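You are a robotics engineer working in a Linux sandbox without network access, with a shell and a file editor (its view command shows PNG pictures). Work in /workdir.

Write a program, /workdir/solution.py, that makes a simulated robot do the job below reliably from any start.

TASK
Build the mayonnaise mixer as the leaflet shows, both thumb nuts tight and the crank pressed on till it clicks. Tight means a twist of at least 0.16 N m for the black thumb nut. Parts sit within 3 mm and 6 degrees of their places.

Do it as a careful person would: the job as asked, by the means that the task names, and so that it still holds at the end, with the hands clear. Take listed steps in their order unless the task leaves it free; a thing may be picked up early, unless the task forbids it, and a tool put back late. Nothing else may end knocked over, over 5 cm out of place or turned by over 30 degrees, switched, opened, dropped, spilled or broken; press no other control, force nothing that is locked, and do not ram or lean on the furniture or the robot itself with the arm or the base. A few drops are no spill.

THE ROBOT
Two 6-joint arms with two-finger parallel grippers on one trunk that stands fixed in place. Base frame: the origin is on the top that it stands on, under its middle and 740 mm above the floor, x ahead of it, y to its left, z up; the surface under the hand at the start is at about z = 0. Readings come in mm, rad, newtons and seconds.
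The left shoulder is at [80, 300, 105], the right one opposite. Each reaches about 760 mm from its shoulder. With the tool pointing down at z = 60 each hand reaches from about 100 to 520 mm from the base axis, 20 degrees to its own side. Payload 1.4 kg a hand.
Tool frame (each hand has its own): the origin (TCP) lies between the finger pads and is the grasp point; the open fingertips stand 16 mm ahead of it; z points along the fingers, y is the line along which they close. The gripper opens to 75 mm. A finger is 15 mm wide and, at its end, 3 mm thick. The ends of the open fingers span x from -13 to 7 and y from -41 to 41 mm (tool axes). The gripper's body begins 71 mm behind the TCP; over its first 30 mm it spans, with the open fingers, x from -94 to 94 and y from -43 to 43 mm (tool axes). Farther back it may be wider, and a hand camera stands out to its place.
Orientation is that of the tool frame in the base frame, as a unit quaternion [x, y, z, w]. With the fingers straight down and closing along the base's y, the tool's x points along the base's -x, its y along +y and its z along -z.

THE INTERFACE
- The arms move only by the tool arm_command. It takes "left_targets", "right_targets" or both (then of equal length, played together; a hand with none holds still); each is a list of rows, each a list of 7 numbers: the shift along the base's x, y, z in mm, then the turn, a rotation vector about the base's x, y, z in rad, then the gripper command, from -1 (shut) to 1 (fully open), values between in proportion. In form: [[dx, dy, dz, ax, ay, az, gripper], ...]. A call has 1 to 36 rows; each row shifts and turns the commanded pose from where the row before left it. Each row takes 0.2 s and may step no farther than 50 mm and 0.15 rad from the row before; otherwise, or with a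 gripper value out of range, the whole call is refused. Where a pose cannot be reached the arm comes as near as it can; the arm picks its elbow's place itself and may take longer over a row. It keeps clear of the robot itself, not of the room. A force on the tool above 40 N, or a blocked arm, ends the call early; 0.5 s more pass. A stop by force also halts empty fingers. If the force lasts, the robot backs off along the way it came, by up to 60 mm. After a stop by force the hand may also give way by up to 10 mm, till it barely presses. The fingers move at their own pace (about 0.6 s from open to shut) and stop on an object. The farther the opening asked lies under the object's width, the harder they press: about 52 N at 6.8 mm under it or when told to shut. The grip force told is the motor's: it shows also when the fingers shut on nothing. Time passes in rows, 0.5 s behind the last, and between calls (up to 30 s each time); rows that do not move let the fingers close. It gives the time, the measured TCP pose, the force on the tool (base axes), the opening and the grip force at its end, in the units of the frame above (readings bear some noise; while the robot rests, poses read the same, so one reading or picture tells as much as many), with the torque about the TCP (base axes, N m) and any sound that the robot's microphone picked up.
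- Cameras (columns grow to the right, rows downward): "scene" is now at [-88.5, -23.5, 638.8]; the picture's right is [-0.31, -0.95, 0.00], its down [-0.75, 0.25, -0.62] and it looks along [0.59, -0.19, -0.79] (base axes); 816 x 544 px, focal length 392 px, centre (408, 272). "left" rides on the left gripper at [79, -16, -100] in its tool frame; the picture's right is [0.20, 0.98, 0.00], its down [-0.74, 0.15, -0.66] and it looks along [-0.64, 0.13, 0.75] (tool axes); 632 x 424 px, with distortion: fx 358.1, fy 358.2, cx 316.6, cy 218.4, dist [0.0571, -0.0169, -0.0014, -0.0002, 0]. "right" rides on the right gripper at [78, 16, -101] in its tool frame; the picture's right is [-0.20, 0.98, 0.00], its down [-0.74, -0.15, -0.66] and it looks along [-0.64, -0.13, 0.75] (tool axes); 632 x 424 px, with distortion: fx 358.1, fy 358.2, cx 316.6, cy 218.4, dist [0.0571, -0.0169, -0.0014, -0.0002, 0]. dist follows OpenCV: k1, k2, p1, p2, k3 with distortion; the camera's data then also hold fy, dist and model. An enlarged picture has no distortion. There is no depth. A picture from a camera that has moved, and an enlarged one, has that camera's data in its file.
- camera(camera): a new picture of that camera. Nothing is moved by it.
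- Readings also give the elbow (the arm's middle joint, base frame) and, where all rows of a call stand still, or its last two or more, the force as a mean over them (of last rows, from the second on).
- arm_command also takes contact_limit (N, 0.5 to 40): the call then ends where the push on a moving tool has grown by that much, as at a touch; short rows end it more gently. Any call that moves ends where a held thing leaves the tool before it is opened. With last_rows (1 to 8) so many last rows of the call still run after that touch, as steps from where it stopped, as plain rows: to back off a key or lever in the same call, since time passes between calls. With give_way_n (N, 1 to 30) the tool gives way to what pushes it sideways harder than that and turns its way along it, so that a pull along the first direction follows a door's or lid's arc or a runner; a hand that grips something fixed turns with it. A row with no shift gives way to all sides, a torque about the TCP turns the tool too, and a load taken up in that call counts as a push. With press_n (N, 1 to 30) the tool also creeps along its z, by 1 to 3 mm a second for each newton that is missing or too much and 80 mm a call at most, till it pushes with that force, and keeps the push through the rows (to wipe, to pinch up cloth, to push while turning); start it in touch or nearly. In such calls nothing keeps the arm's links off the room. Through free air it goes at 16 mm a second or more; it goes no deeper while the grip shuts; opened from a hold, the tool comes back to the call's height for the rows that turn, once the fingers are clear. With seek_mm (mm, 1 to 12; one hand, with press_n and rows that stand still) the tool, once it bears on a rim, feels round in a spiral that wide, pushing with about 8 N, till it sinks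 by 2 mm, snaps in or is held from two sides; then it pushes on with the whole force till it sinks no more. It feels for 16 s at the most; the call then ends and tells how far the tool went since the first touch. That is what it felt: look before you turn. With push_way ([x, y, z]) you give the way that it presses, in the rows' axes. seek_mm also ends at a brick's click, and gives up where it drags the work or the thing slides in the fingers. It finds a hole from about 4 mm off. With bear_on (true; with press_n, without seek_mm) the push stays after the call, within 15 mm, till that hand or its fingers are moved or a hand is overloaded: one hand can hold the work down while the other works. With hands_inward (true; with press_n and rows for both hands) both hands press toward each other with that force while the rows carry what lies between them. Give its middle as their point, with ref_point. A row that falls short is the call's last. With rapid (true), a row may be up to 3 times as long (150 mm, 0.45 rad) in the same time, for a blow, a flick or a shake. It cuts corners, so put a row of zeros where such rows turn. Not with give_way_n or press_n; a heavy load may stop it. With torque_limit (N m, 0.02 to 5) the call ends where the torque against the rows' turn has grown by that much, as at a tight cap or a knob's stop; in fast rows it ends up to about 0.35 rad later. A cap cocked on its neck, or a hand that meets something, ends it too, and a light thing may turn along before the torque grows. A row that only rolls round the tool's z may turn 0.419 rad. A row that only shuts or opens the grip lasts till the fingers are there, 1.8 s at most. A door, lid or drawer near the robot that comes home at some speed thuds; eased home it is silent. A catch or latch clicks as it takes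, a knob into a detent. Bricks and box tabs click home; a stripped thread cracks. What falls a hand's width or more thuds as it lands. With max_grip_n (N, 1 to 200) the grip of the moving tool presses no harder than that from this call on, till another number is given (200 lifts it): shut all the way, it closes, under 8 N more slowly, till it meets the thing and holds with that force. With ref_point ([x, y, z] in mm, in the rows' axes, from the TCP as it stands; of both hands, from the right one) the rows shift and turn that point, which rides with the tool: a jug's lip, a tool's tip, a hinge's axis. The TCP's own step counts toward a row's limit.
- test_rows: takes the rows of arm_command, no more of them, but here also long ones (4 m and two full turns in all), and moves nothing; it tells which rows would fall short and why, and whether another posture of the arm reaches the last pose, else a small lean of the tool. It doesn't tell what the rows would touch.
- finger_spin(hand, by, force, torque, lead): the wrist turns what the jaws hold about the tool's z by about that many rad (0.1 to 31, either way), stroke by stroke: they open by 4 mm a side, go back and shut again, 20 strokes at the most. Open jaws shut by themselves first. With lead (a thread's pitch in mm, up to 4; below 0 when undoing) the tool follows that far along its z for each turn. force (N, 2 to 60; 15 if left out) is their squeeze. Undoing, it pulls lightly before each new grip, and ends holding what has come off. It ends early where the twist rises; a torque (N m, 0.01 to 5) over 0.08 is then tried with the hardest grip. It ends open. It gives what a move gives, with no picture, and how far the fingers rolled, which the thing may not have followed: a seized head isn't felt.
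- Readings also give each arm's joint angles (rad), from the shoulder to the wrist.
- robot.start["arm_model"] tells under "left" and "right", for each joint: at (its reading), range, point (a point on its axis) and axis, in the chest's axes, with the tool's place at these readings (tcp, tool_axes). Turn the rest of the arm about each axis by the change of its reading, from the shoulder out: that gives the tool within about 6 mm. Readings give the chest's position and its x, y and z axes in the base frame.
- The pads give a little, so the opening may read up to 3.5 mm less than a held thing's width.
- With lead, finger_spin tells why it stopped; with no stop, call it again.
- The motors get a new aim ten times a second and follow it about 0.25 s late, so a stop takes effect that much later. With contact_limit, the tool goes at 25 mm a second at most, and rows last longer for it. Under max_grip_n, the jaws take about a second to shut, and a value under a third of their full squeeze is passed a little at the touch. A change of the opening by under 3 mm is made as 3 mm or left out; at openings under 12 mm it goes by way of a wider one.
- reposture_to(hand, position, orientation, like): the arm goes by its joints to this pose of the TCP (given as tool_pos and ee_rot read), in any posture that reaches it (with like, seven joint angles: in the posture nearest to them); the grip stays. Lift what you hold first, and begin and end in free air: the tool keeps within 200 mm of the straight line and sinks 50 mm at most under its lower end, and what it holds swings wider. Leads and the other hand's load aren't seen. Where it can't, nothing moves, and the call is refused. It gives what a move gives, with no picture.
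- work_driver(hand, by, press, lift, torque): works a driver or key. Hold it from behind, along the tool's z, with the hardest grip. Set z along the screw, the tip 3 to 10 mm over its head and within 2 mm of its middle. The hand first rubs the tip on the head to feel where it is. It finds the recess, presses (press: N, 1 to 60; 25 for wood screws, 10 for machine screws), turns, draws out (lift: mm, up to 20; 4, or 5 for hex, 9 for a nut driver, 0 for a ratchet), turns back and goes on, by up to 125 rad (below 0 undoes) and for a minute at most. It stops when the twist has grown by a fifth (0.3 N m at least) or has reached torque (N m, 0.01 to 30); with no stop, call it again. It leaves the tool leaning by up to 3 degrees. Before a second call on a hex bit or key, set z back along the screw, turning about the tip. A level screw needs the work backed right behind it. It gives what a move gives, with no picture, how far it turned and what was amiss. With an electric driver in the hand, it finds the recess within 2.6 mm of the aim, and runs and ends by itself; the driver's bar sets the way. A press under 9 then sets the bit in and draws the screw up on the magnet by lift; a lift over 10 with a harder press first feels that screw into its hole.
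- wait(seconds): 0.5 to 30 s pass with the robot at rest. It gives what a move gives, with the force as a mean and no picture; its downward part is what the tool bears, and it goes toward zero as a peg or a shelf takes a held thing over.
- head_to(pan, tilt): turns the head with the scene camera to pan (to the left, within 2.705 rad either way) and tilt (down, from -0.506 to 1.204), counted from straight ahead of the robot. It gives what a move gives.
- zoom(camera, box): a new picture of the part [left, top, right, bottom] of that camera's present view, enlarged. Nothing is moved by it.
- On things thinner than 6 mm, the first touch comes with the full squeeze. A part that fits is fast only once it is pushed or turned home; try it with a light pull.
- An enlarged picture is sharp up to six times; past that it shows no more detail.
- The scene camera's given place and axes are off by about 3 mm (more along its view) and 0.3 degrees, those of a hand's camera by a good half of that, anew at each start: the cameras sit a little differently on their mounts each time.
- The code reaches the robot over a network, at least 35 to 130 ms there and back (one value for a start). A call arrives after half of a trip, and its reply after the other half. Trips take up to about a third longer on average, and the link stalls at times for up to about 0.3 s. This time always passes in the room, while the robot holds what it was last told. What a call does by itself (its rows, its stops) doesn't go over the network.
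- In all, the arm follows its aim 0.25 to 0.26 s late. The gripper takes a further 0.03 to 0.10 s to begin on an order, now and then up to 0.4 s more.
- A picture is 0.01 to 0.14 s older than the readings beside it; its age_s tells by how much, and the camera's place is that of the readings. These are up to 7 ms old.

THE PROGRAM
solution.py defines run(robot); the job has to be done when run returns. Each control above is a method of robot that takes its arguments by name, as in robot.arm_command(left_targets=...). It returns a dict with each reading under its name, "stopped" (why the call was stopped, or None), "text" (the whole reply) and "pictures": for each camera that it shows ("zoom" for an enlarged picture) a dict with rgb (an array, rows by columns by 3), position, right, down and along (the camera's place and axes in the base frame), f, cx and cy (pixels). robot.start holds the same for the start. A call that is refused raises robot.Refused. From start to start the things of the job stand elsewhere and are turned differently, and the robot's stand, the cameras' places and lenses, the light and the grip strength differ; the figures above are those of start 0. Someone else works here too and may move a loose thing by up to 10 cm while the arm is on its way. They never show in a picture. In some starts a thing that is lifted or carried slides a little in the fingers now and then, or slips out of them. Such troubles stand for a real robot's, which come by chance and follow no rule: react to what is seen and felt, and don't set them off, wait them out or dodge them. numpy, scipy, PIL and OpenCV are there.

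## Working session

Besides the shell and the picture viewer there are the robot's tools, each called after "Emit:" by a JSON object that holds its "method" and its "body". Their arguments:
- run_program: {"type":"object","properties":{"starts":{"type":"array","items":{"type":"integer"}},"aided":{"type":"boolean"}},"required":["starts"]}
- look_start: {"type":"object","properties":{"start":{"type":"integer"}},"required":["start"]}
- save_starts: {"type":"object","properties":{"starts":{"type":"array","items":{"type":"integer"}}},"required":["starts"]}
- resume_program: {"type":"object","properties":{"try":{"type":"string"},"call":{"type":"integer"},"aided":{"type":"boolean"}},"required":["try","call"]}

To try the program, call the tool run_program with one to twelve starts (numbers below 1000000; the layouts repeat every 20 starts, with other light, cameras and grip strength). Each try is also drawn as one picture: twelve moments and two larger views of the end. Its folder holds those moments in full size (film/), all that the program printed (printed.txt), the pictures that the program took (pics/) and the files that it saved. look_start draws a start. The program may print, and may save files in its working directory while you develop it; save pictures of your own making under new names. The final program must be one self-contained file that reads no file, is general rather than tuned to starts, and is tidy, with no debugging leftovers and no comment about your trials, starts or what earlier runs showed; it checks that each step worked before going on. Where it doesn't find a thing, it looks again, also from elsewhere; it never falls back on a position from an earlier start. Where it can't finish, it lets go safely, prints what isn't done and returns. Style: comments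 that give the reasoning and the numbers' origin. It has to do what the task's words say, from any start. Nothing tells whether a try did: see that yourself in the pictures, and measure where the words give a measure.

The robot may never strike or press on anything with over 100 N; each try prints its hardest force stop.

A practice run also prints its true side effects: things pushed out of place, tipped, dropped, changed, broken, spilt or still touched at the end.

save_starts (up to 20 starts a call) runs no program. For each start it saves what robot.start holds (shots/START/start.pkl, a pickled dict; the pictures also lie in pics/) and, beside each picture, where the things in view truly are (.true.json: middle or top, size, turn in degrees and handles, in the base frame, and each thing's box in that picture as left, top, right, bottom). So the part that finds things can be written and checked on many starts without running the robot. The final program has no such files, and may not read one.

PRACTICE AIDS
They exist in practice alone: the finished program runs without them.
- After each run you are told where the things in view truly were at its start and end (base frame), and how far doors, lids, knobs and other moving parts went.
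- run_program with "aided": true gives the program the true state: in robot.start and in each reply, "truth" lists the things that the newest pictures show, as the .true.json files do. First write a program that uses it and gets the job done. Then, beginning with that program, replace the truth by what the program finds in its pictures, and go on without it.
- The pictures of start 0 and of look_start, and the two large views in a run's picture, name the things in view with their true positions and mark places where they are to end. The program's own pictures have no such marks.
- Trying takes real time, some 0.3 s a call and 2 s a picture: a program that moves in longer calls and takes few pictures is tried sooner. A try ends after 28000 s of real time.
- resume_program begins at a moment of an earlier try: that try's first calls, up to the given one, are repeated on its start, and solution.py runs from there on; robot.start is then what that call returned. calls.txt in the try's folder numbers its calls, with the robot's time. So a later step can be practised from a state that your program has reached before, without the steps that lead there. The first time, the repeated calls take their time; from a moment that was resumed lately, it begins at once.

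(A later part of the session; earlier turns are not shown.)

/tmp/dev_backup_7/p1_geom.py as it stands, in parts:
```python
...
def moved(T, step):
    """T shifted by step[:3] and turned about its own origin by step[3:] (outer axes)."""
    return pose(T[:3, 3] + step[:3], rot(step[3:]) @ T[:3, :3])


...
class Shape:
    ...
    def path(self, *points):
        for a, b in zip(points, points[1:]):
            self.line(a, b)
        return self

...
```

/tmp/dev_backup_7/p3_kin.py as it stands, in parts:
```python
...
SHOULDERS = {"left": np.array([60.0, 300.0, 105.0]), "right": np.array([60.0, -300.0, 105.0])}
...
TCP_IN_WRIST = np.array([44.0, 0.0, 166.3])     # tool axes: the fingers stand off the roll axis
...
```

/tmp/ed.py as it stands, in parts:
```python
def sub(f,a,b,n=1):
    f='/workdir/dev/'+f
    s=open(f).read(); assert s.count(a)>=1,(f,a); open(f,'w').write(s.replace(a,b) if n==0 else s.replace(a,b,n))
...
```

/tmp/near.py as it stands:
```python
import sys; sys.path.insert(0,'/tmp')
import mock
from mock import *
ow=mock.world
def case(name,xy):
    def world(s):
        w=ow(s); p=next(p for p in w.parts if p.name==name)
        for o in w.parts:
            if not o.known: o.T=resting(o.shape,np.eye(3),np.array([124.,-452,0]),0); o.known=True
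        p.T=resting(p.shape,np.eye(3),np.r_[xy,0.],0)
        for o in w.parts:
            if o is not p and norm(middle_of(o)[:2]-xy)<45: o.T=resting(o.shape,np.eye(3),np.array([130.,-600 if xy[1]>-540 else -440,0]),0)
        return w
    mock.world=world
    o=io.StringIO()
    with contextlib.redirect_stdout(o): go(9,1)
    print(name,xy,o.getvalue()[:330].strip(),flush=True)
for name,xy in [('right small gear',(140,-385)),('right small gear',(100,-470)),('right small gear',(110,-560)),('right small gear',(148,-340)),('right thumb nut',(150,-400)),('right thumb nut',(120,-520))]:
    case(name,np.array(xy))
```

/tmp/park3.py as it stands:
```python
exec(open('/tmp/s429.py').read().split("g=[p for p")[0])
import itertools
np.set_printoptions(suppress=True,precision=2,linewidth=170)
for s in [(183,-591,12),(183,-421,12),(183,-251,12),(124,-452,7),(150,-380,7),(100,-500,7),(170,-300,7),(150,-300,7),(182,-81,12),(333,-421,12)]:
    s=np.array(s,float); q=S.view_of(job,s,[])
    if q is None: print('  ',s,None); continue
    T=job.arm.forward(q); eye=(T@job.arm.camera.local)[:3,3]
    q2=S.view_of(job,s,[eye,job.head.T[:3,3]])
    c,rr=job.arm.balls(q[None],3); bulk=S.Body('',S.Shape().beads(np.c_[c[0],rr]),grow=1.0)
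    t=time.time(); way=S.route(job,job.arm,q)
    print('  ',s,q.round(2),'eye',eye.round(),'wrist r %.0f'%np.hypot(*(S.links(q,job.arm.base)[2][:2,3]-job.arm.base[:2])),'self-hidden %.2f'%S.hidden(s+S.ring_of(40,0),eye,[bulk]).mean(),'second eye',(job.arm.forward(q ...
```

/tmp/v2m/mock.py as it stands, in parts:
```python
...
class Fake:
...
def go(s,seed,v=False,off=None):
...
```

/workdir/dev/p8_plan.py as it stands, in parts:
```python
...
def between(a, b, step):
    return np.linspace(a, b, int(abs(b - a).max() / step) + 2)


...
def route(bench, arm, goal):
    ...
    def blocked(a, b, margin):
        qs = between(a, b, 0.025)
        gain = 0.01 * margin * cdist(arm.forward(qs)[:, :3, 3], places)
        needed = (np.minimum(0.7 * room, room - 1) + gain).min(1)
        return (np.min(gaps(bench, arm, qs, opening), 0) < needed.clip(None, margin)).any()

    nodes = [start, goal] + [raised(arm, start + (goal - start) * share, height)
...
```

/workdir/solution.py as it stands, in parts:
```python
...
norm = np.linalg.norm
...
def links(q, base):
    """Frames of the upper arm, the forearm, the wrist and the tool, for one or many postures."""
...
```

```bash
cd /workdir; cat > /tmp/wr.py <<'EOF'
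import sys; sys.path.insert(0,'/tmp')
import mock
from mock import *
oa=Fake.arm_command; least={}
def ac(s,right_targets,**o):
    cmd=s.cmd.copy()
    for row in right_targets:
        cmd=moved(cmd,np.array(row[:6])); c=cmd[:3,3]-cmd[:3,:3]@TCP_IN_WRIST-SHOULDERS['right']
        k=s.job.current.name if s.job.current else ''; least[k]=min(least.get(k,999),round(float(np.hypot(*c[:2]))))
    return oa(s,right_targets,**o)
Fake.arm_command=ac
for s in eval(sys.argv[1]):
    least.clear(); go(s,1); print('   ',{k:v for k,v in least.items() if v<70},flush=True)
EOF
OMP_NUM_THREADS=1 timeout 500 python /tmp/wr.py "[4,10,13,16,3,6]" 2>&1 | cut -c1-260
```

```text
4 [-3.7 -1.2  2.5] OK sim 1062 calls 542 pics 269 cpu 24 crank x2 {}
    {}
10 [ 0.  -2.6  3.8] OK sim 1068 calls 548 pics 281 cpu 28 crank x2 {}
    {}
13 [ 1.1 -0.4  5. ] OK sim 1060 calls 536 pics 272 cpu 28 crank x2 {('strap', 'build_in', 'put_in'): [-1.6, 23.3]}
    {}
16 [4.5 0.1 1. ] OK sim 1077 calls 536 pics 272 cpu 60 crank x3; [crank 50s] {('strap', 'build_in', 'put_in'): [-0.8, 42.1]}
    {}
3 [ 3.6  3.6 -4. ] OK sim 1042 calls 517 pics 257 cpu 20 crank x2 {('strap', 'build_in', 'put_in'): [-3.5, 28.2]}
    {}
6 [-0.4  4.6 -3.6] OK sim 1070 calls 552 pics 269 cpu 26 crank x2 {('jar', 'build_in', 'put_in'): [-1.5, 15.1], ('strap', 'build_in', 'put_in'): [-2.3, 20.6]}
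    {}
```

```bash
cd /tmp; cat > e5.py <<'EOF'
from ed import *
sub('p8_plan.py', '''        qs = between(a, b, 0.025)
        gain =''', '''        qs = between(a, b, 0.025)
        # With the wrist over the waist's axis, a pose no longer tells the robot how its waist is to stand.
        if margin == 20 and norm(links(qs, np.zeros(3))[2][:, :2, 3], axis=1).min() < 35:
            return True
        gain =''')
EOF
python e5.py; cd /workdir; python dev/build.py /tmp/sol_v6.py; cat > /tmp/near4.py <<'EOF'
exec(open('/tmp/near.py').read().split("for name,xy in")[0])
case('right small gear',np.array((100,-470)))
EOF
OMP_NUM_THREADS=1 timeout 300 python /tmp/near4.py; OMP_NUM_THREADS=1 python /tmp/park3.py /tmp/sol_v6.py | tail -10 | cut -c1-170; cp /tmp/sol_v6.py solution.py; cp -r dev /tmp/dev_backup_8; rm -rf __pycache__
```

```text
unused: []
undefined: set()
2541 lines; over 120: []
['print(f"The {nut.name} took a twist of {twist:.2f} N m.")', 'print(f"{part.name}: {upset}")', 'print(f"On leaving: {upset}")', 'print(f"Stopping: {upset}")', 'print(f"Not built in: {\', \'.join(left)}." if left else "The mixer is built.")']
right small gear [ 100 -470] 9 [-1.7  1.  -3.1] OK sim 1114 calls 578 pics 270 cpu 58 crank x3; [crank 45s] {}
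   [ 183. -591.   12.] [-0.67 -0.13  1.87  1.32  2.06 -1.74] eye [ 168. -564.  310.] wrist r 244 self-hidden 0.00 second eye [  24. -576.  266.] legs 2 0.0s
   [ 183. -421.   12.] [ 0.15 -0.25  1.88  1.42  2.32 -1.72] eye [ 286. -402.  367.] wrist r 209 self-hidden 0.00 second eye [ 188. -535.  289.] legs 2 0.0s
   [ 183. -251.   12.] [ 1.6  -0.47  2.28  1.36  2.32 -1.53] eye [ 190. -167.  300.] wrist r 149 self-hidden 0.00 second eye [ 326. -178.  265.] legs 4 0.1s
   [ 124. -452.    7.] [ 0.01 -0.53  2.07  1.37  2.29 -1.91] eye [ 227. -433.  362.] wrist r 147 self-hidden 0.00 second eye [ 166. -587.  349.] legs 2 0.0s
   [ 150. -380.    7.] [-0.04 -0.31  1.86  1.43  2.05 -1.91] eye [ 275. -446.  349.] wrist r 195 self-hidden 0.00 second eye [  46. -501.  261.] legs 2 0.0s
   [ 100. -500.    7.] [-0.63 -0.08  1.76  1.37  2.32 -1.72] eye [ 186. -559.  362.] wrist r 256 self-hidden 0.00 second eye [  47. -601.  284.] legs 2 0.0s
   [ 170. -300.    7.] [-1.64 -0.24  2.31  1.37  0.87  1.13] eye [ 182. -459.  261.] wrist r 179 self-hidden 0.00 second eye [  38. -473.  213.] legs 2 0.0s
   [ 150. -300.    7.] [ 1.29 -0.72  2.31  1.39  2.05 -1.89] eye [ 228. -216.  284.] wrist r 105 self-hidden 0.00 second eye [ 240. -432.  261.] legs 4 0.2s
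   [182. -81.  12.] [ 2.07 -0.97  2.46  1.39  2.28 -1.96] eye [ 137. -163.  297.] wrist r 61 self-hidden 0.12 second eye [ 137. -163.  297.] legs 3 0.0s
   [ 333. -421.   12.] [-0.96 -0.09  1.83  1.35  1.07  1.67] eye [ 332. -452.  310.] wrist r 253 self-hidden 0.12 second eye [ 188. -487.  266.] legs 2 0.0s
```

Emit:
{"method": "run_program", "body": {"starts": [449,440,441,452,457,458,459]}}

```text
start 449: the program ran to its end; ended at 1498 s after 884 calls; force stops 0; side effects: none; picture: runs/040_start449/film.png
truly, at the start (base frame, mm): mixer jar middle [426.0, 17.0, 65.0], turned -178.0 degrees; mixer bridge middle [449.0, -245.0, 26.0], turned -90.0 degrees; wire beater middle [352.0, -98.0, 76.0], turned 11.0 degrees; wire beater middle [276.0, -13.0, 76.0], turned 168.0 degrees; small gear middle [202.0, -473.0, 19.0], turned 102.0 degrees; large gear middle [300.0, -440.0, 41.0], turned -90.0 degrees; gear strap middle [375.0, -245.0, 23.0], turned -90.0 degrees; oil funnel middle [454.0, -394.0, 49.0], turned 174.0 degrees; drip pin middle [450.0, -480.0, 50.0], turned -90.0 degrees; black thumb nut middle [236.0, -555.0, 20.0], turned -126.0 degrees; black thumb nut middle [379.0, -551.0, 20.0], turned 162.0 degrees; mixer crank middle [382.0, -476.0, 23.0], turned 37.0 degrees; red napkin middle [431.0, 226.0, 18.0], its own corners [[449.0, 219.0, 8.0], [483.0, 145.0, 10.0], [409.0, 111.0, 1.0], [329.0, 328.0, 1.0]], 33% lying open; yellow t-shirt middle [291.0, -732.0, 32.0], its own corners (two of the hem, then the upper outer ends) [[295.0, -811.0, 1.0], [287.0, -739.0, 1.0], [389.0, -683.0, 1.0], [214.0, -787.0, 1.0]], the middle of its top edge [313.0, -648.0, 5.0], 21% lying open; blue peg tin middle [220.0, 290.0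, 15.0], turned -90.0 degrees; clothes peg middle [210.0, 195.0, 6.0], turned -90.0 degrees
truly, at the end (base frame, mm): mixer jar middle [256.0, -235.0, 79.0], turned -165.0 degrees; mixer bridge middle [243.0, -255.0, 154.0], turned -90.0 degrees; wire beater middle [255.0, -216.0, 104.0], turned 30.0 degrees; small gear middle [254.0, -216.0, 159.0], turned 1.0 degrees; wire beater middle [255.0, -254.0, 104.0], turned 136.0 degrees; small gear middle [254.0, -254.0, 159.0], turned -173.0 degrees; large gear middle [254.0, -304.0, 180.0], turned -78.0 degrees; gear strap middle [254.0, -255.0, 171.0], turned -90.0 degrees; oil funnel middle [216.0, -235.0, 178.0], turned -140.0 degrees; drip pin middle [217.0, -235.0, 203.0], turned -48.0 degrees; black thumb nut middle [255.0, -350.0, 182.0], turned 58.0 degrees; black thumb nut middle [255.0, -160.0, 182.0], turned 54.0 degrees; mixer crank middle [254.0, -322.0, 215.0], turned -90.0 degrees; red napkin middle [431.0, 226.0, 18.0], its own corners [[449.0, 219.0, 8.0], [483.0, 145.0, 10.0], [409.0, 111.0, 1.0], [329.0, 328.0, 1.0]], 33% lying open; blue peg tin middle [220.0, 290.0, 15.0], turned -90.0 degrees; clothes peg middle [210.0, 195.0, 6.0], turned -90.0 degrees
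The left thumb nut took a twist of 0.30 N m.
right thumb nut: the right thumb nut isn't where it was
The right thumb nut took a twist of 0.31 N m.
The mixer is built.

start 440: the program ran to its end; ended at 1676 s after 932 calls; force stops 0; side effects: none; picture: runs/040_start440/film.png
truly, at the start (base frame, mm): mixer jar middle [424.0, -22.0, 65.0], turned 27.0 degrees; mixer bridge middle [499.0, -245.0, 26.0], turned -90.0 degrees; wire beater middle [290.0, 40.0, 76.0], turned -90.0 degrees; small gear middle [285.0, -541.0, 19.0], turned -51.0 degrees; wire beater middle [368.0, 41.0, 29.0], turned -43.0 degrees; small gear middle [180.0, -378.0, 7.0], turned -60.0 degrees; large gear middle [396.0, -432.0, 41.0], turned 38.0 degrees; gear strap middle [425.0, -245.0, 23.0], turned -90.0 degrees; oil funnel middle [384.0, -549.0, 49.0], turned 66.0 degrees; drip pin middle [500.0, -480.0, 50.0], turned -90.0 degrees; black thumb nut middle [277.0, -605.0, 13.0], turned 117.0 degrees; black thumb nut middle [447.0, -517.0, 20.0], turned -174.0 degrees; mixer crank middle [517.0, -407.0, 23.0], turned 12.0 degrees; red napkin middle [481.0, 226.0, 18.0], its own corners [[499.0, 219.0, 8.0], [533.0, 145.0, 10.0], [459.0, 111.0, 1.0], [379.0, 328.0, 1.0]], 33% lying open; blue peg tin middle [270.0, 290.0, 15.0], turned -90.0 degrees; clothes peg middle [260.0, 195.0, 6.0], turned -90.0 degrees
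truly, at the end (base frame, mm): mixer jar middle [306.0, -234.0, 79.0], turned 19.0 degrees; mixer bridge middle [294.0, -255.0, 154.0], turned -90.0 degrees; wire beater middle [305.0, -216.0, 104.0], turned -135.0 degrees; small gear middle [305.0, -254.0, 159.0], turned 13.0 degrees; wire beater middle [305.0, -254.0, 104.0], turned -100.0 degrees; small gear middle [306.0, -216.0, 159.0], turned 28.0 degrees; large gear middle [305.0, -303.0, 180.0], turned 34.0 degrees; gear strap middle [306.0, -255.0, 171.0], turned -90.0 degrees; oil funnel middle [267.0, -236.0, 178.0], turned 127.0 degrees; drip pin middle [265.0, -236.0, 203.0], turned -59.0 degrees; black thumb nut middle [305.0, -350.0, 182.0], turned -20.0 degrees; black thumb nut middle [305.0, -160.0, 182.0], turned 77.0 degrees; mixer crank middle [305.0, -321.0, 215.0], turned -90.0 degrees; red napkin middle [481.0, 226.0, 18.0], its own corners [[499.0, 219.0, 8.0], [533.0, 145.0, 10.0], [459.0, 111.0, 1.0], [379.0, 328.0, 1.0]], 33% lying open; blue peg tin middle [270.0, 290.0, 15.0], turned -90.0 degrees; clothes peg middle [260.0, 195.0, 6.0], turned -90.0 degrees
jar: the fingers didn't close on the jar as they should
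The left thumb nut took a twist of 0.37 N m.
The right thumb nut took a twist of 0.30 N m.
The mixer is built.

start 441: the program ran to its end; ended at 1571 s after 910 calls; force stops 0; side effects: none; picture: runs/040_start441/film.png
truly, at the start (base frame, mm): mixer jar middle [530.0, 31.0, 65.0], turned 97.0 degrees; mixer bridge middle [499.0, -245.0, 26.0], turned -90.0 degrees; wire beater middle [369.0, 5.0, 76.0], turned 94.0 degrees; small gear middle [270.0, -415.0, 19.0], turned -90.0 degrees; wire beater middle [412.0, -95.0, 76.0], turned 10.0 degrees; small gear middle [208.0, -450.0, 13.0], turned 110.0 degrees; large gear middle [350.0, -440.0, 41.0], turned -90.0 degrees; gear strap middle [425.0, -245.0, 23.0], turned -90.0 degrees; oil funnel middle [446.0, -522.0, 49.0], turned 116.0 degrees; drip pin middle [500.0, -480.0, 50.0], turned -90.0 degrees; black thumb nut middle [264.0, -528.0, 20.0], turned -54.0 degrees; black thumb nut middle [330.0, -520.0, 20.0], turned -103.0 degrees; mixer crank middle [435.0, -423.0, 23.0], turned 157.0 degrees; red napkin middle [481.0, 226.0, 18.0], its own corners [[499.0, 219.0, 8.0], [533.0, 145.0, 10.0], [459.0, 111.0, 1.0], [379.0, 328.0, 1.0]], 33% lying open; blue peg tin middle [270.0, 290.0, 15.0], turned -90.0 degrees; clothes peg middle [260.0, 195.0, 6.0], turned -90.0 degrees
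truly, at the end (base frame, mm): mixer jar middle [306.0, -234.0, 79.0], turned 79.0 degrees; mixer bridge middle [294.0, -255.0, 154.0], turned -90.0 degrees; wire beater middle [304.0, -254.0, 104.0], turned 61.0 degrees; small gear middle [304.0, -254.0, 159.0], turned -60.0 degrees; wire beater middle [304.0, -216.0, 104.0], turned 16.0 degrees; small gear middle [304.0, -216.0, 159.0], turned -145.0 degrees; large gear middle [305.0, -303.0, 180.0], turned -64.0 degrees; gear strap middle [306.0, -255.0, 171.0], turned -90.0 degrees; oil funnel middle [267.0, -235.0, 178.0], turned 162.0 degrees; drip pin middle [267.0, -235.0, 203.0], turned -59.0 degrees; black thumb nut middle [305.0, -350.0, 182.0], turned 140.0 degrees; black thumb nut middle [305.0, -160.0, 182.0], turned 132.0 degrees; mixer crank middle [305.0, -321.0, 215.0], turned -90.0 degrees; red napkin middle [481.0, 226.0, 18.0], its own corners [[499.0, 219.0, 8.0], [533.0, 145.0, 10.0], [459.0, 111.0, 1.0], [379.0, 328.0, 1.0]], 33% lying open; blue peg tin middle [270.0, 290.0, 15.0], turned -90.0 degrees; clothes peg middle [260.0, 195.0, 6.0], turned -90.0 degrees
left small gear: the left small gear isn't where it was
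The left thumb nut took a twist of 0.32 N m.
The right thumb nut took a twist of 0.35 N m.
The mixer is built.

start 452: the program ran to its end; ended at 1369 s after 827 calls; force stops 0; side effects: none; picture: runs/040_start452/film.png
truly, at the start (base frame, mm): mixer jar middle [488.0, 15.0, 65.0], turned -89.0 degrees; mixer bridge middle [499.0, -231.0, 26.0], turned -93.0 degrees; wire beater middle [360.0, -76.0, 76.0], turned 98.0 degrees; small gear middle [270.0, -415.0, 19.0], turned -90.0 degrees; wire beater middle [293.0, -5.0, 76.0], turned 71.0 degrees; small gear middle [281.0, -517.0, 19.0], turned -155.0 degrees; large gear middle [366.0, -485.0, 41.0], turned -162.0 degrees; gear strap middle [425.0, -245.0, 23.0], turned -90.0 degrees; oil funnel middle [500.0, -555.0, 49.0], turned -90.0 degrees; drip pin middle [500.0, -480.0, 50.0], turned -90.0 degrees; black thumb nut middle [216.0, -404.0, 13.0], turned 99.0 degrees; black thumb nut middle [362.0, -405.0, 20.0], turned -79.0 degrees; mixer crank middle [424.0, -391.0, 23.0], turned -161.0 degrees; red napkin middle [481.0, 226.0, 18.0], its own corners [[499.0, 219.0, 8.0], [533.0, 145.0, 10.0], [459.0, 111.0, 1.0], [379.0, 328.0, 1.0]], 33% lying open; blue peg tin middle [270.0, 290.0, 15.0], turned -90.0 degrees; clothes peg middle [260.0, 195.0, 6.0], turned -90.0 degrees
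truly, at the end (base frame, mm): mixer jar middle [306.0, -235.0, 79.0], turned -107.0 degrees; mixer bridge middle [295.0, -255.0, 154.0], turned -90.0 degrees; wire beater middle [305.0, -216.0, 104.0], turned 73.0 degrees; small gear middle [306.0, -253.0, 159.0], turned -17.0 degrees; wire beater middle [306.0, -253.0, 104.0], turned 34.0 degrees; small gear middle [305.0, -216.0, 159.0], turned -88.0 degrees; large gear middle [305.0, -302.0, 180.0], turned -135.0 degrees; gear strap middle [306.0, -254.0, 171.0], turned -90.0 degrees; oil funnel middle [268.0, -235.0, 178.0], turned -46.0 degrees; drip pin middle [268.0, -235.0, 203.0], turned -61.0 degrees; black thumb nut middle [305.0, -160.0, 182.0], turned 85.0 degrees; black thumb nut middle [305.0, -350.0, 182.0], turned 37.0 degrees; mixer crank middle [305.0, -321.0, 215.0], turned -91.0 degrees; red napkin middle [481.0, 226.0, 18.0], its own corners [[499.0, 219.0, 8.0], [533.0, 145.0, 10.0], [459.0, 111.0, 1.0], [379.0, 328.0, 1.0]], 33% lying open; blue peg tin middle [270.0, 290.0, 15.0], turned -90.0 degrees; clothes peg middle [260.0, 195.0, 6.0], turned -90.0 degrees
The left thumb nut took a twist of 0.30 N m.
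The right thumb nut took a twist of 0.33 N m.
The mixer is built.

start 457: the program ran to its end; ended at 1506 s after 883 calls; force stops 0; side effects: none; picture: runs/040_start457/film.png
truly, at the start (base frame, mm): mixer jar middle [403.0, -42.0, 65.0], turned -48.0 degrees; mixer bridge middle [499.0, -245.0, 26.0], turned -90.0 degrees; wire beater middle [290.0, 40.0, 76.0], turned -90.0 degrees; small gear middle [247.0, -429.0, 19.0], turned 52.0 degrees; wire beater middle [290.0, -40.0, 76.0], turned -90.0 degrees; small gear middle [258.0, -518.0, 19.0], turned -160.0 degrees; large gear middle [409.0, -430.0, 41.0], turned 167.0 degrees; gear strap middle [425.0, -245.0, 23.0], turned -90.0 degrees; oil funnel middle [500.0, -555.0, 49.0], turned -90.0 degrees; drip pin middle [500.0, -480.0, 50.0], turned -90.0 degrees; black thumb nut middle [191.0, -422.0, 8.0], turned 72.0 degrees; black thumb nut middle [334.0, -524.0, 20.0], turned 109.0 degrees; mixer crank middle [413.0, -513.0, 23.0], turned 86.0 degrees; red napkin middle [481.0, 226.0, 18.0], its own corners [[499.0, 219.0, 8.0], [533.0, 145.0, 10.0], [459.0, 111.0, 1.0], [379.0, 328.0, 1.0]], 33% lying open; blue peg tin middle [270.0, 290.0, 15.0], turned -90.0 degrees; clothes peg middle [260.0, 195.0, 6.0], turned -90.0 degrees
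truly, at the end (base frame, mm): mixer jar middle [306.0, -236.0, 79.0], turned -21.0 degrees; mixer bridge middle [295.0, -255.0, 154.0], turned -90.0 degrees; wire beater middle [305.0, -215.0, 104.0], turned -138.0 degrees; small gear middle [306.0, -215.0, 159.0], turned 111.0 degrees; wire beater middle [306.0, -253.0, 104.0], turned -121.0 degrees; small gear middle [305.0, -253.0, 159.0], turned -105.0 degrees; large gear middle [305.0, -303.0, 180.0], turned 168.0 degrees; gear strap middle [306.0, -255.0, 171.0], turned -90.0 degrees; oil funnel middle [268.0, -235.0, 178.0], turned -45.0 degrees; drip pin middle [266.0, -234.0, 203.0], turned -61.0 degrees; black thumb nut middle [305.0, -350.0, 182.0], turned -69.0 degrees; black thumb nut middle [305.0, -160.0, 182.0], turned -18.0 degrees; mixer crank middle [305.0, -321.0, 215.0], turned -90.0 degrees; red napkin middle [481.0, 226.0, 18.0], its own corners [[499.0, 219.0, 8.0], [533.0, 145.0, 10.0], [459.0, 111.0, 1.0], [379.0, 328.0, 1.0]], 33% lying open; blue peg tin middle [270.0, 290.0, 15.0], turned -90.0 degrees; clothes peg middle [260.0, 195.0, 6.0], turned -90.0 degrees
The left thumb nut took a twist of 0.38 N m.
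The right thumb nut took a twist of 0.43 N m.
The mixer is built.

start 458: the program ran to its end; ended at 1574 s after 897 calls; force stops 0; side effects: none; picture: runs/040_start458/film.png
truly, at the start (base frame, mm): mixer jar middle [520.0, 37.0, 65.0], turned -80.0 degrees; mixer bridge middle [499.0, -245.0, 26.0], turned -90.0 degrees; wire beater middle [365.0, 28.0, 76.0], turned 60.0 degrees; small gear middle [204.0, -447.0, 7.0], turned 155.0 degrees; wire beater middle [290.0, -40.0, 76.0], turned -90.0 degrees; small gear middle [279.0, -465.0, 19.0], turned 178.0 degrees; large gear middle [369.0, -454.0, 41.0], turned 158.0 degrees; gear strap middle [425.0, -245.0, 23.0], turned -90.0 degrees; oil funnel middle [500.0, -555.0, 49.0], turned -90.0 degrees; drip pin middle [500.0, -480.0, 50.0], turned -90.0 degrees; black thumb nut middle [310.0, -572.0, 20.0], turned 100.0 degrees; black thumb nut middle [414.0, -561.0, 20.0], turned -163.0 degrees; mixer crank middle [459.0, -453.0, 23.0], turned 75.0 degrees; red napkin middle [481.0, 226.0, 18.0], its own corners [[499.0, 219.0, 8.0], [533.0, 145.0, 10.0], [459.0, 111.0, 1.0], [379.0, 328.0, 1.0]], 33% lying open; blue peg tin middle [270.0, 290.0, 15.0], turned -90.0 degrees; clothes peg middle [260.0, 195.0, 6.0], turned -90.0 degrees
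truly, at the end (base frame, mm): mixer jar middle [306.0, -235.0, 79.0], turned -116.0 degrees; mixer bridge middle [295.0, -255.0, 154.0], turned -90.0 degrees; wire beater middle [306.0, -215.0, 104.0], turned 31.0 degrees; small gear middle [307.0, -215.0, 159.0], turned -116.0 degrees; wire beater middle [306.0, -253.0, 104.0], turned -118.0 degrees; small gear middle [305.0, -253.0, 159.0], turned -131.0 degrees; large gear middle [305.0, -303.0, 180.0], turned 180.0 degrees; gear strap middle [306.0, -254.0, 171.0], turned -90.0 degrees; oil funnel middle [268.0, -235.0, 178.0], turned -46.0 degrees; drip pin middle [268.0, -235.0, 203.0], turned -60.0 degrees; black thumb nut middle [305.0, -350.0, 182.0], turned -79.0 degrees; black thumb nut middle [305.0, -160.0, 182.0], turned 53.0 degrees; mixer crank middle [305.0, -321.0, 215.0], turned -90.0 degrees; red napkin middle [481.0, 226.0, 18.0], its own corners [[499.0, 219.0, 8.0], [533.0, 145.0, 10.0], [459.0, 111.0, 1.0], [379.0, 328.0, 1.0]], 33% lying open; blue peg tin middle [270.0, 290.0, 15.0], turned -90.0 degrees; clothes peg middle [260.0, 195.0, 6.0], turned -90.0 degrees
The left thumb nut took a twist of 0.44 N m.
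The right thumb nut took a twist of 0.34 N m.
The mixer is built.

start 459: the program ran to its end; ended at 1485 s after 906 calls; force stops 0; side effects: none; picture: runs/040_start459/film.png
truly, at the start (base frame, mm): mixer jar middle [392.0, 8.0, 65.0], turned -2.0 degrees; mixer bridge middle [499.0, -245.0, 26.0], turned -90.0 degrees; wire beater middle [290.0, 40.0, 76.0], turned -90.0 degrees; small gear middle [239.0, -412.0, 19.0], turned 125.0 degrees; wire beater middle [461.0, -83.0, 76.0], turned -178.0 degrees; small gear middle [183.0, -447.0, 7.0], turned 176.0 degrees; large gear middle [355.0, -489.0, 41.0], turned -136.0 degrees; gear strap middle [425.0, -245.0, 23.0], turned -90.0 degrees; oil funnel middle [442.0, -498.0, 49.0], turned -171.0 degrees; drip pin middle [500.0, -480.0, 50.0], turned -90.0 degrees; black thumb nut middle [277.0, -534.0, 20.0], turned 69.0 degrees; black thumb nut middle [335.0, -555.0, 20.0], turned -90.0 degrees; mixer crank middle [456.0, -428.0, 23.0], turned -35.0 degrees; red napkin middle [481.0, 226.0, 18.0], its own corners [[499.0, 219.0, 8.0], [533.0, 145.0, 10.0], [459.0, 111.0, 1.0], [379.0, 328.0, 1.0]], 33% lying open; blue peg tin middle [270.0, 290.0, 15.0], turned -90.0 degrees; clothes peg middle [260.0, 195.0, 6.0], turned -90.0 degrees
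truly, at the end (base frame, mm): mixer jar middle [306.0, -237.0, 79.0], turned 22.0 degrees; mixer bridge middle [295.0, -255.0, 154.0], turned -90.0 degrees; wire beater middle [306.0, -255.0, 104.0], turned -137.0 degrees; small gear middle [305.0, -216.0, 159.0], turned -175.0 degrees; wire beater middle [306.0, -216.0, 104.0], turned 174.0 degrees; small gear middle [306.0, -255.0, 159.0], turned -88.0 degrees; large gear middle [305.0, -303.0, 180.0], turned -108.0 degrees; gear strap middle [305.0, -255.0, 171.0], turned -90.0 degrees; oil funnel middle [268.0, -236.0, 178.0], turned 178.0 degrees; drip pin middle [266.0, -236.0, 203.0], turned -60.0 degrees; black thumb nut middle [305.0, -350.0, 182.0], turned -101.0 degrees; black thumb nut middle [305.0, -160.0, 182.0], turned 148.0 degrees; mixer crank middle [305.0, -322.0, 215.0], turned -91.0 degrees; red napkin middle [481.0, 226.0, 18.0], its own corners [[499.0, 219.0, 8.0], [533.0, 145.0, 10.0], [459.0, 111.0, 1.0], [379.0, 328.0, 1.0]], 33% lying open; blue peg tin middle [270.0, 290.0, 15.0], turned -90.0 degrees; clothes peg middle [260.0, 195.0, 6.0], turned -90.0 degrees
The left thumb nut took a twist of 0.34 N m.
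The right thumb nut took a twist of 0.36 N m.
crank: something is in the hand's way
The mixer is built.
```

Emit:
{"method": "run_program", "body": {"starts": [462,463,465,467,471,455,456]}}

```text
start 462: the program ran to its end; ended at 1880 s after 996 calls; force stops 1, the hardest at 40 N; side effects: none; picture: runs/041_start462/film.png
truly, at the start (base frame, mm): mixer jar middle [469.0, 35.0, 65.0], turned -115.0 degrees; mixer bridge middle [499.0, -245.0, 26.0], turned -90.0 degrees; wire beater middle [340.0, 35.0, 76.0], turned -121.0 degrees; small gear middle [325.0, -603.0, 15.0], turned 173.0 degrees; wire beater middle [290.0, -40.0, 76.0], turned -90.0 degrees; small gear middle [198.0, -398.0, 7.0], turned 87.0 degrees; large gear middle [356.0, -462.0, 41.0], turned 8.0 degrees; gear strap middle [425.0, -245.0, 23.0], turned -90.0 degrees; oil funnel middle [446.0, -539.0, 49.0], turned 19.0 degrees; drip pin middle [500.0, -480.0, 50.0], turned -90.0 degrees; black thumb nut middle [277.0, -500.0, 20.0], turned -96.0 degrees; black thumb nut middle [423.0, -398.0, 20.0], turned 106.0 degrees; mixer crank middle [488.0, -416.0, 23.0], turned 53.0 degrees; red napkin middle [481.0, 226.0, 18.0], its own corners [[499.0, 219.0, 8.0], [533.0, 145.0, 10.0], [459.0, 111.0, 1.0], [379.0, 328.0, 1.0]], 33% lying open; blue peg tin middle [270.0, 290.0, 15.0], turned -90.0 degrees; clothes peg middle [260.0, 195.0, 6.0], turned -90.0 degrees
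truly, at the end (base frame, mm): mixer jar middle [305.0, -235.0, 79.0], turned -130.0 degrees; mixer bridge middle [295.0, -255.0, 154.0], turned -90.0 degrees; wire beater middle [306.0, -216.0, 104.0], turned -149.0 degrees; small gear middle [305.0, -255.0, 159.0], turned -119.0 degrees; wire beater middle [305.0, -254.0, 104.0], turned -119.0 degrees; small gear middle [306.0, -217.0, 159.0], turned 173.0 degrees; large gear middle [305.0, -303.0, 180.0], turned 36.0 degrees; gear strap middle [305.0, -254.0, 171.0], turned -90.0 degrees; oil funnel middle [267.0, -235.0, 178.0], turned 64.0 degrees; drip pin middle [268.0, -235.0, 203.0], turned -61.0 degrees; black thumb nut middle [305.0, -350.0, 182.0], turned 100.0 degrees; black thumb nut middle [305.0, -160.0, 182.0], turned -81.0 degrees; mixer crank middle [305.0, -321.0, 215.0], turned -90.0 degrees; red napkin middle [481.0, 226.0, 18.0], its own corners [[499.0, 219.0, 8.0], [533.0, 145.0, 10.0], [459.0, 111.0, 1.0], [379.0, 328.0, 1.0]], 33% lying open; blue peg tin middle [270.0, 290.0, 15.0], turned -90.0 degrees; clothes peg middle [260.0, 195.0, 6.0], turned -90.0 degrees
The left thumb nut took a twist of 0.40 N m.
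The right thumb nut took a twist of 0.33 N m.
crank: the crank isn't where it was
crank: the right arm was stopped: stopped in row 4 (right hand): the force on the tool passed its limit at 40 N (the readings are from after the stop); the commanded pose is now the measured one
The mixer is built.

start 463: the program ran to its end; ended at 1408 s after 878 calls; force stops 0; side effects: none; picture: runs/041_start463/film.png
truly, at the start (base frame, mm): mixer jar middle [424.0, 21.0, 65.0], turned -70.0 degrees; mixer bridge middle [499.0, -245.0, 26.0], turned -90.0 degrees; wire beater middle [290.0, 40.0, 76.0], turned -90.0 degrees; small gear middle [193.0, -406.0, 7.0], turned -84.0 degrees; wire beater middle [485.0, -96.0, 76.0], turned 31.0 degrees; small gear middle [271.0, -445.0, 19.0], turned 40.0 degrees; large gear middle [497.0, -410.0, 41.0], turned 131.0 degrees; gear strap middle [425.0, -245.0, 23.0], turned -90.0 degrees; oil funnel middle [435.0, -518.0, 49.0], turned 32.0 degrees; drip pin middle [500.0, -480.0, 50.0], turned -90.0 degrees; black thumb nut middle [207.0, -458.0, 8.0], turned -129.0 degrees; black thumb nut middle [410.0, -451.0, 20.0], turned 111.0 degrees; mixer crank middle [339.0, -489.0, 23.0], turned -76.0 degrees; red napkin middle [481.0, 226.0, 18.0], its own corners [[499.0, 219.0, 8.0], [533.0, 145.0, 10.0], [459.0, 111.0, 1.0], [379.0, 328.0, 1.0]], 33% lying open; blue peg tin middle [270.0, 290.0, 15.0], turned -90.0 degrees; clothes peg middle [260.0, 195.0, 6.0], turned -90.0 degrees
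truly, at the end (base frame, mm): mixer jar middle [306.0, -235.0, 79.0], turned -106.0 degrees; mixer bridge middle [294.0, -255.0, 154.0], turned -90.0 degrees; wire beater middle [306.0, -255.0, 104.0], turned -136.0 degrees; small gear middle [306.0, -254.0, 159.0], turned 14.0 degrees; wire beater middle [306.0, -216.0, 104.0], turned 29.0 degrees; small gear middle [306.0, -216.0, 159.0], turned 98.0 degrees; large gear middle [304.0, -303.0, 180.0], turned 154.0 degrees; gear strap middle [305.0, -254.0, 171.0], turned -90.0 degrees; oil funnel middle [267.0, -236.0, 178.0], turned 77.0 degrees; drip pin middle [268.0, -236.0, 203.0], turned -60.0 degrees; black thumb nut middle [305.0, -350.0, 182.0], turned 37.0 degrees; black thumb nut middle [305.0, -160.0, 182.0], turned -58.0 degrees; mixer crank middle [305.0, -322.0, 215.0], turned -90.0 degrees; red napkin middle [481.0, 226.0, 18.0], its own corners [[499.0, 219.0, 8.0], [533.0, 145.0, 10.0], [459.0, 111.0, 1.0], [379.0, 328.0, 1.0]], 33% lying open; blue peg tin middle [270.0, 290.0, 15.0], turned -90.0 degrees; clothes peg middle [260.0, 195.0, 6.0], turned -90.0 degrees
The left thumb nut took a twist of 0.37 N m.
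The right thumb nut took a twist of 0.29 N m.
The mixer is built.

start 465: the program ran to its end; ended at 1617 s after 896 calls; force stops 0; side effects: none; picture: runs/041_start465/film.png
truly, at the start (base frame, mm): mixer jar middle [403.0, -22.0, 65.0], turned 23.0 degrees; mixer bridge middle [499.0, -245.0, 26.0], turned -90.0 degrees; wire beater middle [290.0, 40.0, 76.0], turned -90.0 degrees; small gear middle [218.0, -424.0, 16.0], turned 63.0 degrees; wire beater middle [290.0, -40.0, 76.0], turned -90.0 degrees; small gear middle [270.0, -485.0, 19.0], turned -90.0 degrees; large gear middle [341.0, -420.0, 41.0], turned -100.0 degrees; gear strap middle [425.0, -245.0, 23.0], turned -90.0 degrees; oil funnel middle [412.0, -564.0, 49.0], turned -18.0 degrees; drip pin middle [500.0, -480.0, 50.0], turned -90.0 degrees; black thumb nut middle [287.0, -562.0, 20.0], turned -69.0 degrees; black thumb nut middle [335.0, -555.0, 20.0], turned -90.0 degrees; mixer crank middle [444.0, -446.0, 23.0], turned -99.0 degrees; red napkin middle [481.0, 226.0, 18.0], its own corners [[499.0, 219.0, 8.0], [533.0, 145.0, 10.0], [459.0, 111.0, 1.0], [379.0, 328.0, 1.0]], 33% lying open; blue peg tin middle [270.0, 290.0, 15.0], turned -90.0 degrees; clothes peg middle [260.0, 195.0, 6.0], turned -90.0 degrees
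truly, at the end (base frame, mm): mixer jar middle [306.0, -235.0, 79.0], turned 25.0 degrees; mixer bridge middle [294.0, -255.0, 154.0], turned -90.0 degrees; wire beater middle [305.0, -216.0, 104.0], turned -136.0 degrees; small gear middle [304.0, -216.0, 159.0], turned 173.0 degrees; wire beater middle [305.0, -254.0, 104.0], turned -118.0 degrees; small gear middle [305.0, -254.0, 159.0], turned -30.0 degrees; large gear middle [305.0, -303.0, 180.0], turned -119.0 degrees; gear strap middle [306.0, -255.0, 171.0], turned -90.0 degrees; oil funnel middle [267.0, -236.0, 178.0], turned 28.0 degrees; drip pin middle [267.0, -236.0, 203.0], turned -60.0 degrees; black thumb nut middle [305.0, -350.0, 182.0], turned 123.0 degrees; black thumb nut middle [305.0, -160.0, 182.0], turned 146.0 degrees; mixer crank middle [305.0, -321.0, 215.0], turned -90.0 degrees; red napkin middle [481.0, 226.0, 18.0], its own corners [[499.0, 219.0, 8.0], [533.0, 145.0, 10.0], [459.0, 111.0, 1.0], [379.0, 328.0, 1.0]], 33% lying open; blue peg tin middle [270.0, 290.0, 15.0], turned -90.0 degrees; clothes peg middle [260.0, 195.0, 6.0], turned -90.0 degrees
bridge: the bridge isn't where it was
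The left thumb nut took a twist of 0.33 N m.
The right thumb nut took a twist of 0.37 N m.
The mixer is built.

start 467: the program ran to its end; ended at 1538 s after 900 calls; force stops 0; side effects: none; picture: runs/041_start467/film.png
truly, at the start (base frame, mm): mixer jar middle [455.0, 0.0, 65.0], turned -90.0 degrees; mixer bridge middle [499.0, -245.0, 26.0], turned -90.0 degrees; wire beater middle [351.0, -17.0, 76.0], turned -58.0 degrees; small gear middle [193.0, -459.0, 7.0], turned -34.0 degrees; wire beater middle [351.0, -86.0, 76.0], turned 97.0 degrees; small gear middle [294.0, -558.0, 19.0], turned -122.0 degrees; large gear middle [349.0, -461.0, 41.0], turned -139.0 degrees; gear strap middle [425.0, -245.0, 23.0], turned -90.0 degrees; oil funnel middle [515.0, -540.0, 49.0], turned -179.0 degrees; drip pin middle [500.0, -480.0, 50.0], turned -90.0 degrees; black thumb nut middle [271.0, -434.0, 20.0], turned -70.0 degrees; black thumb nut middle [512.0, -432.0, 20.0], turned 129.0 degrees; mixer crank middle [445.0, -493.0, 23.0], turned 42.0 degrees; red napkin middle [481.0, 226.0, 18.0], its own corners [[499.0, 219.0, 8.0], [533.0, 145.0, 10.0], [459.0, 111.0, 1.0], [379.0, 328.0, 1.0]], 33% lying open; blue peg tin middle [270.0, 290.0, 15.0], turned -90.0 degrees; clothes peg middle [260.0, 195.0, 6.0], turned -90.0 degrees
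truly, at the end (base frame, mm): mixer jar middle [306.0, -235.0, 79.0], turned -124.0 degrees; mixer bridge middle [295.0, -255.0, 154.0], turned -90.0 degrees; wire beater middle [306.0, -254.0, 104.0], turned -89.0 degrees; small gear middle [305.0, -216.0, 159.0], turned 42.0 degrees; wire beater middle [305.0, -216.0, 104.0], turned 103.0 degrees; small gear middle [306.0, -254.0, 159.0], turned -60.0 degrees; large gear middle [305.0, -303.0, 180.0], turned -123.0 degrees; gear strap middle [305.0, -256.0, 171.0], turned -90.0 degrees; oil funnel middle [268.0, -235.0, 178.0], turned -134.0 degrees; drip pin middle [268.0, -236.0, 203.0], turned -62.0 degrees; black thumb nut middle [305.0, -350.0, 182.0], turned 109.0 degrees; black thumb nut middle [305.0, -160.0, 182.0], turned -9.0 degrees; mixer crank middle [305.0, -322.0, 215.0], turned -90.0 degrees; red napkin middle [481.0, 226.0, 18.0], its own corners [[499.0, 219.0, 8.0], [533.0, 145.0, 10.0], [459.0, 111.0, 1.0], [379.0, 328.0, 1.0]], 33% lying open; blue peg tin middle [270.0, 290.0, 15.0], turned -90.0 degrees; clothes peg middle [260.0, 195.0, 6.0], turned -90.0 degrees
The left thumb nut took a twist of 0.29 N m.
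The right thumb nut took a twist of 0.35 N m.
The mixer is built.

start 471: the program ran to its end; ended at 1811 s after 932 calls; force stops 0; side effects: none; picture: runs/041_start471/film.png
truly, at the start (base frame, mm): mixer jar middle [417.0, 19.0, 65.0], turned -33.0 degrees; mixer bridge middle [499.0, -245.0, 26.0], turned -90.0 degrees; wire beater middle [290.0, 40.0, 76.0], turned -90.0 degrees; small gear middle [318.0, -601.0, 16.0], turned 47.0 degrees; wire beater middle [471.0, -101.0, 76.0], turned -115.0 degrees; small gear middle [194.0, -407.0, 7.0], turned 60.0 degrees; large gear middle [336.0, -421.0, 41.0], turned 169.0 degrees; gear strap middle [425.0, -245.0, 23.0], turned -90.0 degrees; oil funnel middle [332.0, -518.0, 49.0], turned 11.0 degrees; drip pin middle [500.0, -480.0, 50.0], turned -90.0 degrees; black thumb nut middle [250.0, -563.0, 20.0], turned 17.0 degrees; black thumb nut middle [442.0, -532.0, 20.0], turned 53.0 degrees; mixer crank middle [420.0, -450.0, 23.0], turned 93.0 degrees; red napkin middle [481.0, 226.0, 18.0], its own corners [[499.0, 219.0, 8.0], [533.0, 145.0, 10.0], [459.0, 111.0, 1.0], [379.0, 328.0, 1.0]], 33% lying open; blue peg tin middle [270.0, 290.0, 15.0], turned -90.0 degrees; clothes peg middle [260.0, 195.0, 6.0], turned -90.0 degrees
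truly, at the end (base frame, mm): mixer jar middle [306.0, -235.0, 79.0], turned -71.0 degrees; mixer bridge middle [294.0, -255.0, 154.0], turned -90.0 degrees; wire beater middle [305.0, -254.0, 104.0], turned -136.0 degrees; small gear middle [305.0, -254.0, 159.0], turned 120.0 degrees; wire beater middle [305.0, -216.0, 104.0], turned -108.0 degrees; small gear middle [305.0, -217.0, 159.0], turned 159.0 degrees; large gear middle [305.0, -303.0, 180.0], turned 169.0 degrees; gear strap middle [306.0, -254.0, 171.0], turned -90.0 degrees; oil funnel middle [267.0, -235.0, 178.0], turned 71.0 degrees; drip pin middle [265.0, -235.0, 203.0], turned -60.0 degrees; black thumb nut middle [305.0, -350.0, 182.0], turned -141.0 degrees; black thumb nut middle [305.0, -160.0, 182.0], turned -90.0 degrees; mixer crank middle [305.0, -321.0, 215.0], turned -90.0 degrees; red napkin middle [481.0, 226.0, 18.0], its own corners [[499.0, 219.0, 8.0], [533.0, 145.0, 10.0], [459.0, 111.0, 1.0], [379.0, 328.0, 1.0]], 33% lying open; blue peg tin middle [270.0, 290.0, 15.0], turned -90.0 degrees; clothes peg middle [260.0, 195.0, 6.0], turned -90.0 degrees
The left thumb nut took a twist of 0.43 N m.
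The right thumb nut took a twist of 0.36 N m.
The mixer is built.

start 455: the program ran to its end; ended at 1638 s after 937 calls; force stops 0; side effects: none; picture: runs/041_start455/film.png
truly, at the start (base frame, mm): mixer jar middle [415.0, -4.0, 65.0], turned -67.0 degrees; mixer bridge middle [499.0, -245.0, 26.0], turned -90.0 degrees; wire beater middle [290.0, 40.0, 76.0], turned -90.0 degrees; small gear middle [211.0, -424.0, 14.0], turned 71.0 degrees; wire beater middle [290.0, -40.0, 76.0], turned -90.0 degrees; small gear middle [264.0, -541.0, 19.0], turned -113.0 degrees; large gear middle [393.0, -435.0, 41.0], turned 79.0 degrees; gear strap middle [425.0, -245.0, 23.0], turned -90.0 degrees; oil funnel middle [513.0, -557.0, 49.0], turned -36.0 degrees; drip pin middle [500.0, -480.0, 50.0], turned -90.0 degrees; black thumb nut middle [272.0, -604.0, 12.0], turned -122.0 degrees; black thumb nut middle [337.0, -522.0, 20.0], turned 124.0 degrees; mixer crank middle [404.0, -514.0, 23.0], turned -20.0 degrees; red napkin middle [481.0, 226.0, 18.0], its own corners [[499.0, 219.0, 8.0], [533.0, 145.0, 10.0], [459.0, 111.0, 1.0], [379.0, 328.0, 1.0]], 33% lying open; blue peg tin middle [270.0, 290.0, 15.0], turned -90.0 degrees; clothes peg middle [260.0, 195.0, 6.0], turned -90.0 degrees
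truly, at the end (base frame, mm): mixer jar middle [304.0, -234.0, 79.0], turned -48.0 degrees; mixer bridge middle [294.0, -256.0, 154.0], turned -90.0 degrees; wire beater middle [304.0, -255.0, 104.0], turned -136.0 degrees; small gear middle [306.0, -217.0, 159.0], turned 172.0 degrees; wire beater middle [305.0, -217.0, 104.0], turned -118.0 degrees; small gear middle [304.0, -255.0, 159.0], turned -46.0 degrees; large gear middle [305.0, -303.0, 180.0], turned 84.0 degrees; gear strap middle [305.0, -254.0, 171.0], turned -90.0 degrees; oil funnel middle [268.0, -236.0, 178.0], turned 9.0 degrees; drip pin middle [266.0, -236.0, 203.0], turned -60.0 degrees; black thumb nut middle [304.0, -350.0, 182.0], turned 94.0 degrees; black thumb nut middle [305.0, -160.0, 182.0], turned 3.0 degrees; mixer crank middle [304.0, -322.0, 215.0], turned -91.0 degrees; red napkin middle [481.0, 226.0, 18.0], its own corners [[499.0, 219.0, 8.0], [533.0, 145.0, 10.0], [459.0, 111.0, 1.0], [379.0, 328.0, 1.0]], 33% lying open; blue peg tin middle [270.0, 290.0, 15.0], turned -90.0 degrees; clothes peg middle [260.0, 195.0, 6.0], turned -90.0 degrees
The left thumb nut took a twist of 0.33 N m.
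The right thumb nut took a twist of 0.34 N m.
crank: the right arm was stopped: stopped in row 12 (right hand): the held thing left the tool; the commanded pose is now the measured one
The mixer is built.

start 456: the program ran to its end; ended at 1921 s after 1094 calls; force stops 0; side effects: none; picture: runs/041_start456/film.png
truly, at the start (base frame, mm): mixer jar middle [412.0, 11.0, 65.0], turned 147.0 degrees; mixer bridge middle [499.0, -245.0, 26.0], turned -90.0 degrees; wire beater middle [290.0, 40.0, 76.0], turned -90.0 degrees; small gear middle [179.0, -409.0, 7.0], turned 122.0 degrees; wire beater middle [290.0, -40.0, 76.0], turned -90.0 degrees; small gear middle [250.0, -450.0, 19.0], turned -47.0 degrees; large gear middle [346.0, -469.0, 41.0], turned -94.0 degrees; gear strap middle [425.0, -245.0, 23.0], turned -90.0 degrees; oil funnel middle [455.0, -543.0, 49.0], turned 169.0 degrees; drip pin middle [500.0, -480.0, 50.0], turned -90.0 degrees; black thumb nut middle [256.0, -606.0, 11.0], turned 80.0 degrees; black thumb nut middle [352.0, -534.0, 20.0], turned 152.0 degrees; mixer crank middle [503.0, -406.0, 23.0], turned 52.0 degrees; red napkin middle [481.0, 226.0, 18.0], its own corners [[499.0, 219.0, 8.0], [533.0, 145.0, 10.0], [459.0, 111.0, 1.0], [379.0, 328.0, 1.0]], 33% lying open; blue peg tin middle [270.0, 290.0, 15.0], turned -90.0 degrees; yellow t-shirt middle [341.0, -732.0, 32.0], its own corners (two of the hem, then the upper outer ends) [[345.0, -811.0, 1.0], [337.0, -739.0, 1.0], [439.0, -683.0, 1.0], [264.0, -787.0, 1.0]], the middle of its top edge [363.0, -648.0, 5.0], 21% lying open
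truly, at the end (base frame, mm): mixer jar middle [306.0, -235.0, 79.0], turned 104.0 degrees; mixer bridge middle [295.0, -255.0, 154.0], turned -90.0 degrees; wire beater middle [305.0, -254.0, 104.0], turned -134.0 degrees; small gear middle [306.0, -217.0, 159.0], turned -145.0 degrees; wire beater middle [306.0, -217.0, 104.0], turned -119.0 degrees; small gear middle [306.0, -255.0, 159.0], turned 13.0 degrees; large gear middle [305.0, -303.0, 180.0], turned -59.0 degrees; gear strap middle [306.0, -255.0, 171.0], turned -90.0 degrees; oil funnel middle [267.0, -235.0, 178.0], turned 139.0 degrees; drip pin middle [267.0, -235.0, 203.0], turned -60.0 degrees; black thumb nut middle [305.0, -350.0, 182.0], turned -57.0 degrees; black thumb nut middle [305.0, -160.0, 182.0], turned 7.0 degrees; mixer crank middle [304.0, -322.0, 215.0], turned -91.0 degrees; red napkin middle [481.0, 226.0, 18.0], its own corners [[499.0, 219.0, 8.0], [533.0, 145.0, 10.0], [459.0, 111.0, 1.0], [379.0, 328.0, 1.0]], 33% lying open; blue peg tin middle [270.0, 290.0, 15.0], turned -90.0 degrees; clothes peg middle [260.0, 195.0, 6.0], turned -90.0 degrees
The left thumb nut took a twist of 0.47 N m.
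The right thumb nut took a twist of 0.36 N m.
crank: the right arm was stopped: stopped in row 7 (right hand): the held thing left the tool; the commanded pose is now the measured one
crank: the right arm was stopped: stopped in row 28 (right hand): the held thing left the tool; the commanded pose is now the measured one
funnel: the right arm was stopped: stopped in row 6 (right hand): the held thing left the tool; the commanded pose is now the measured one
The mixer is built.
```

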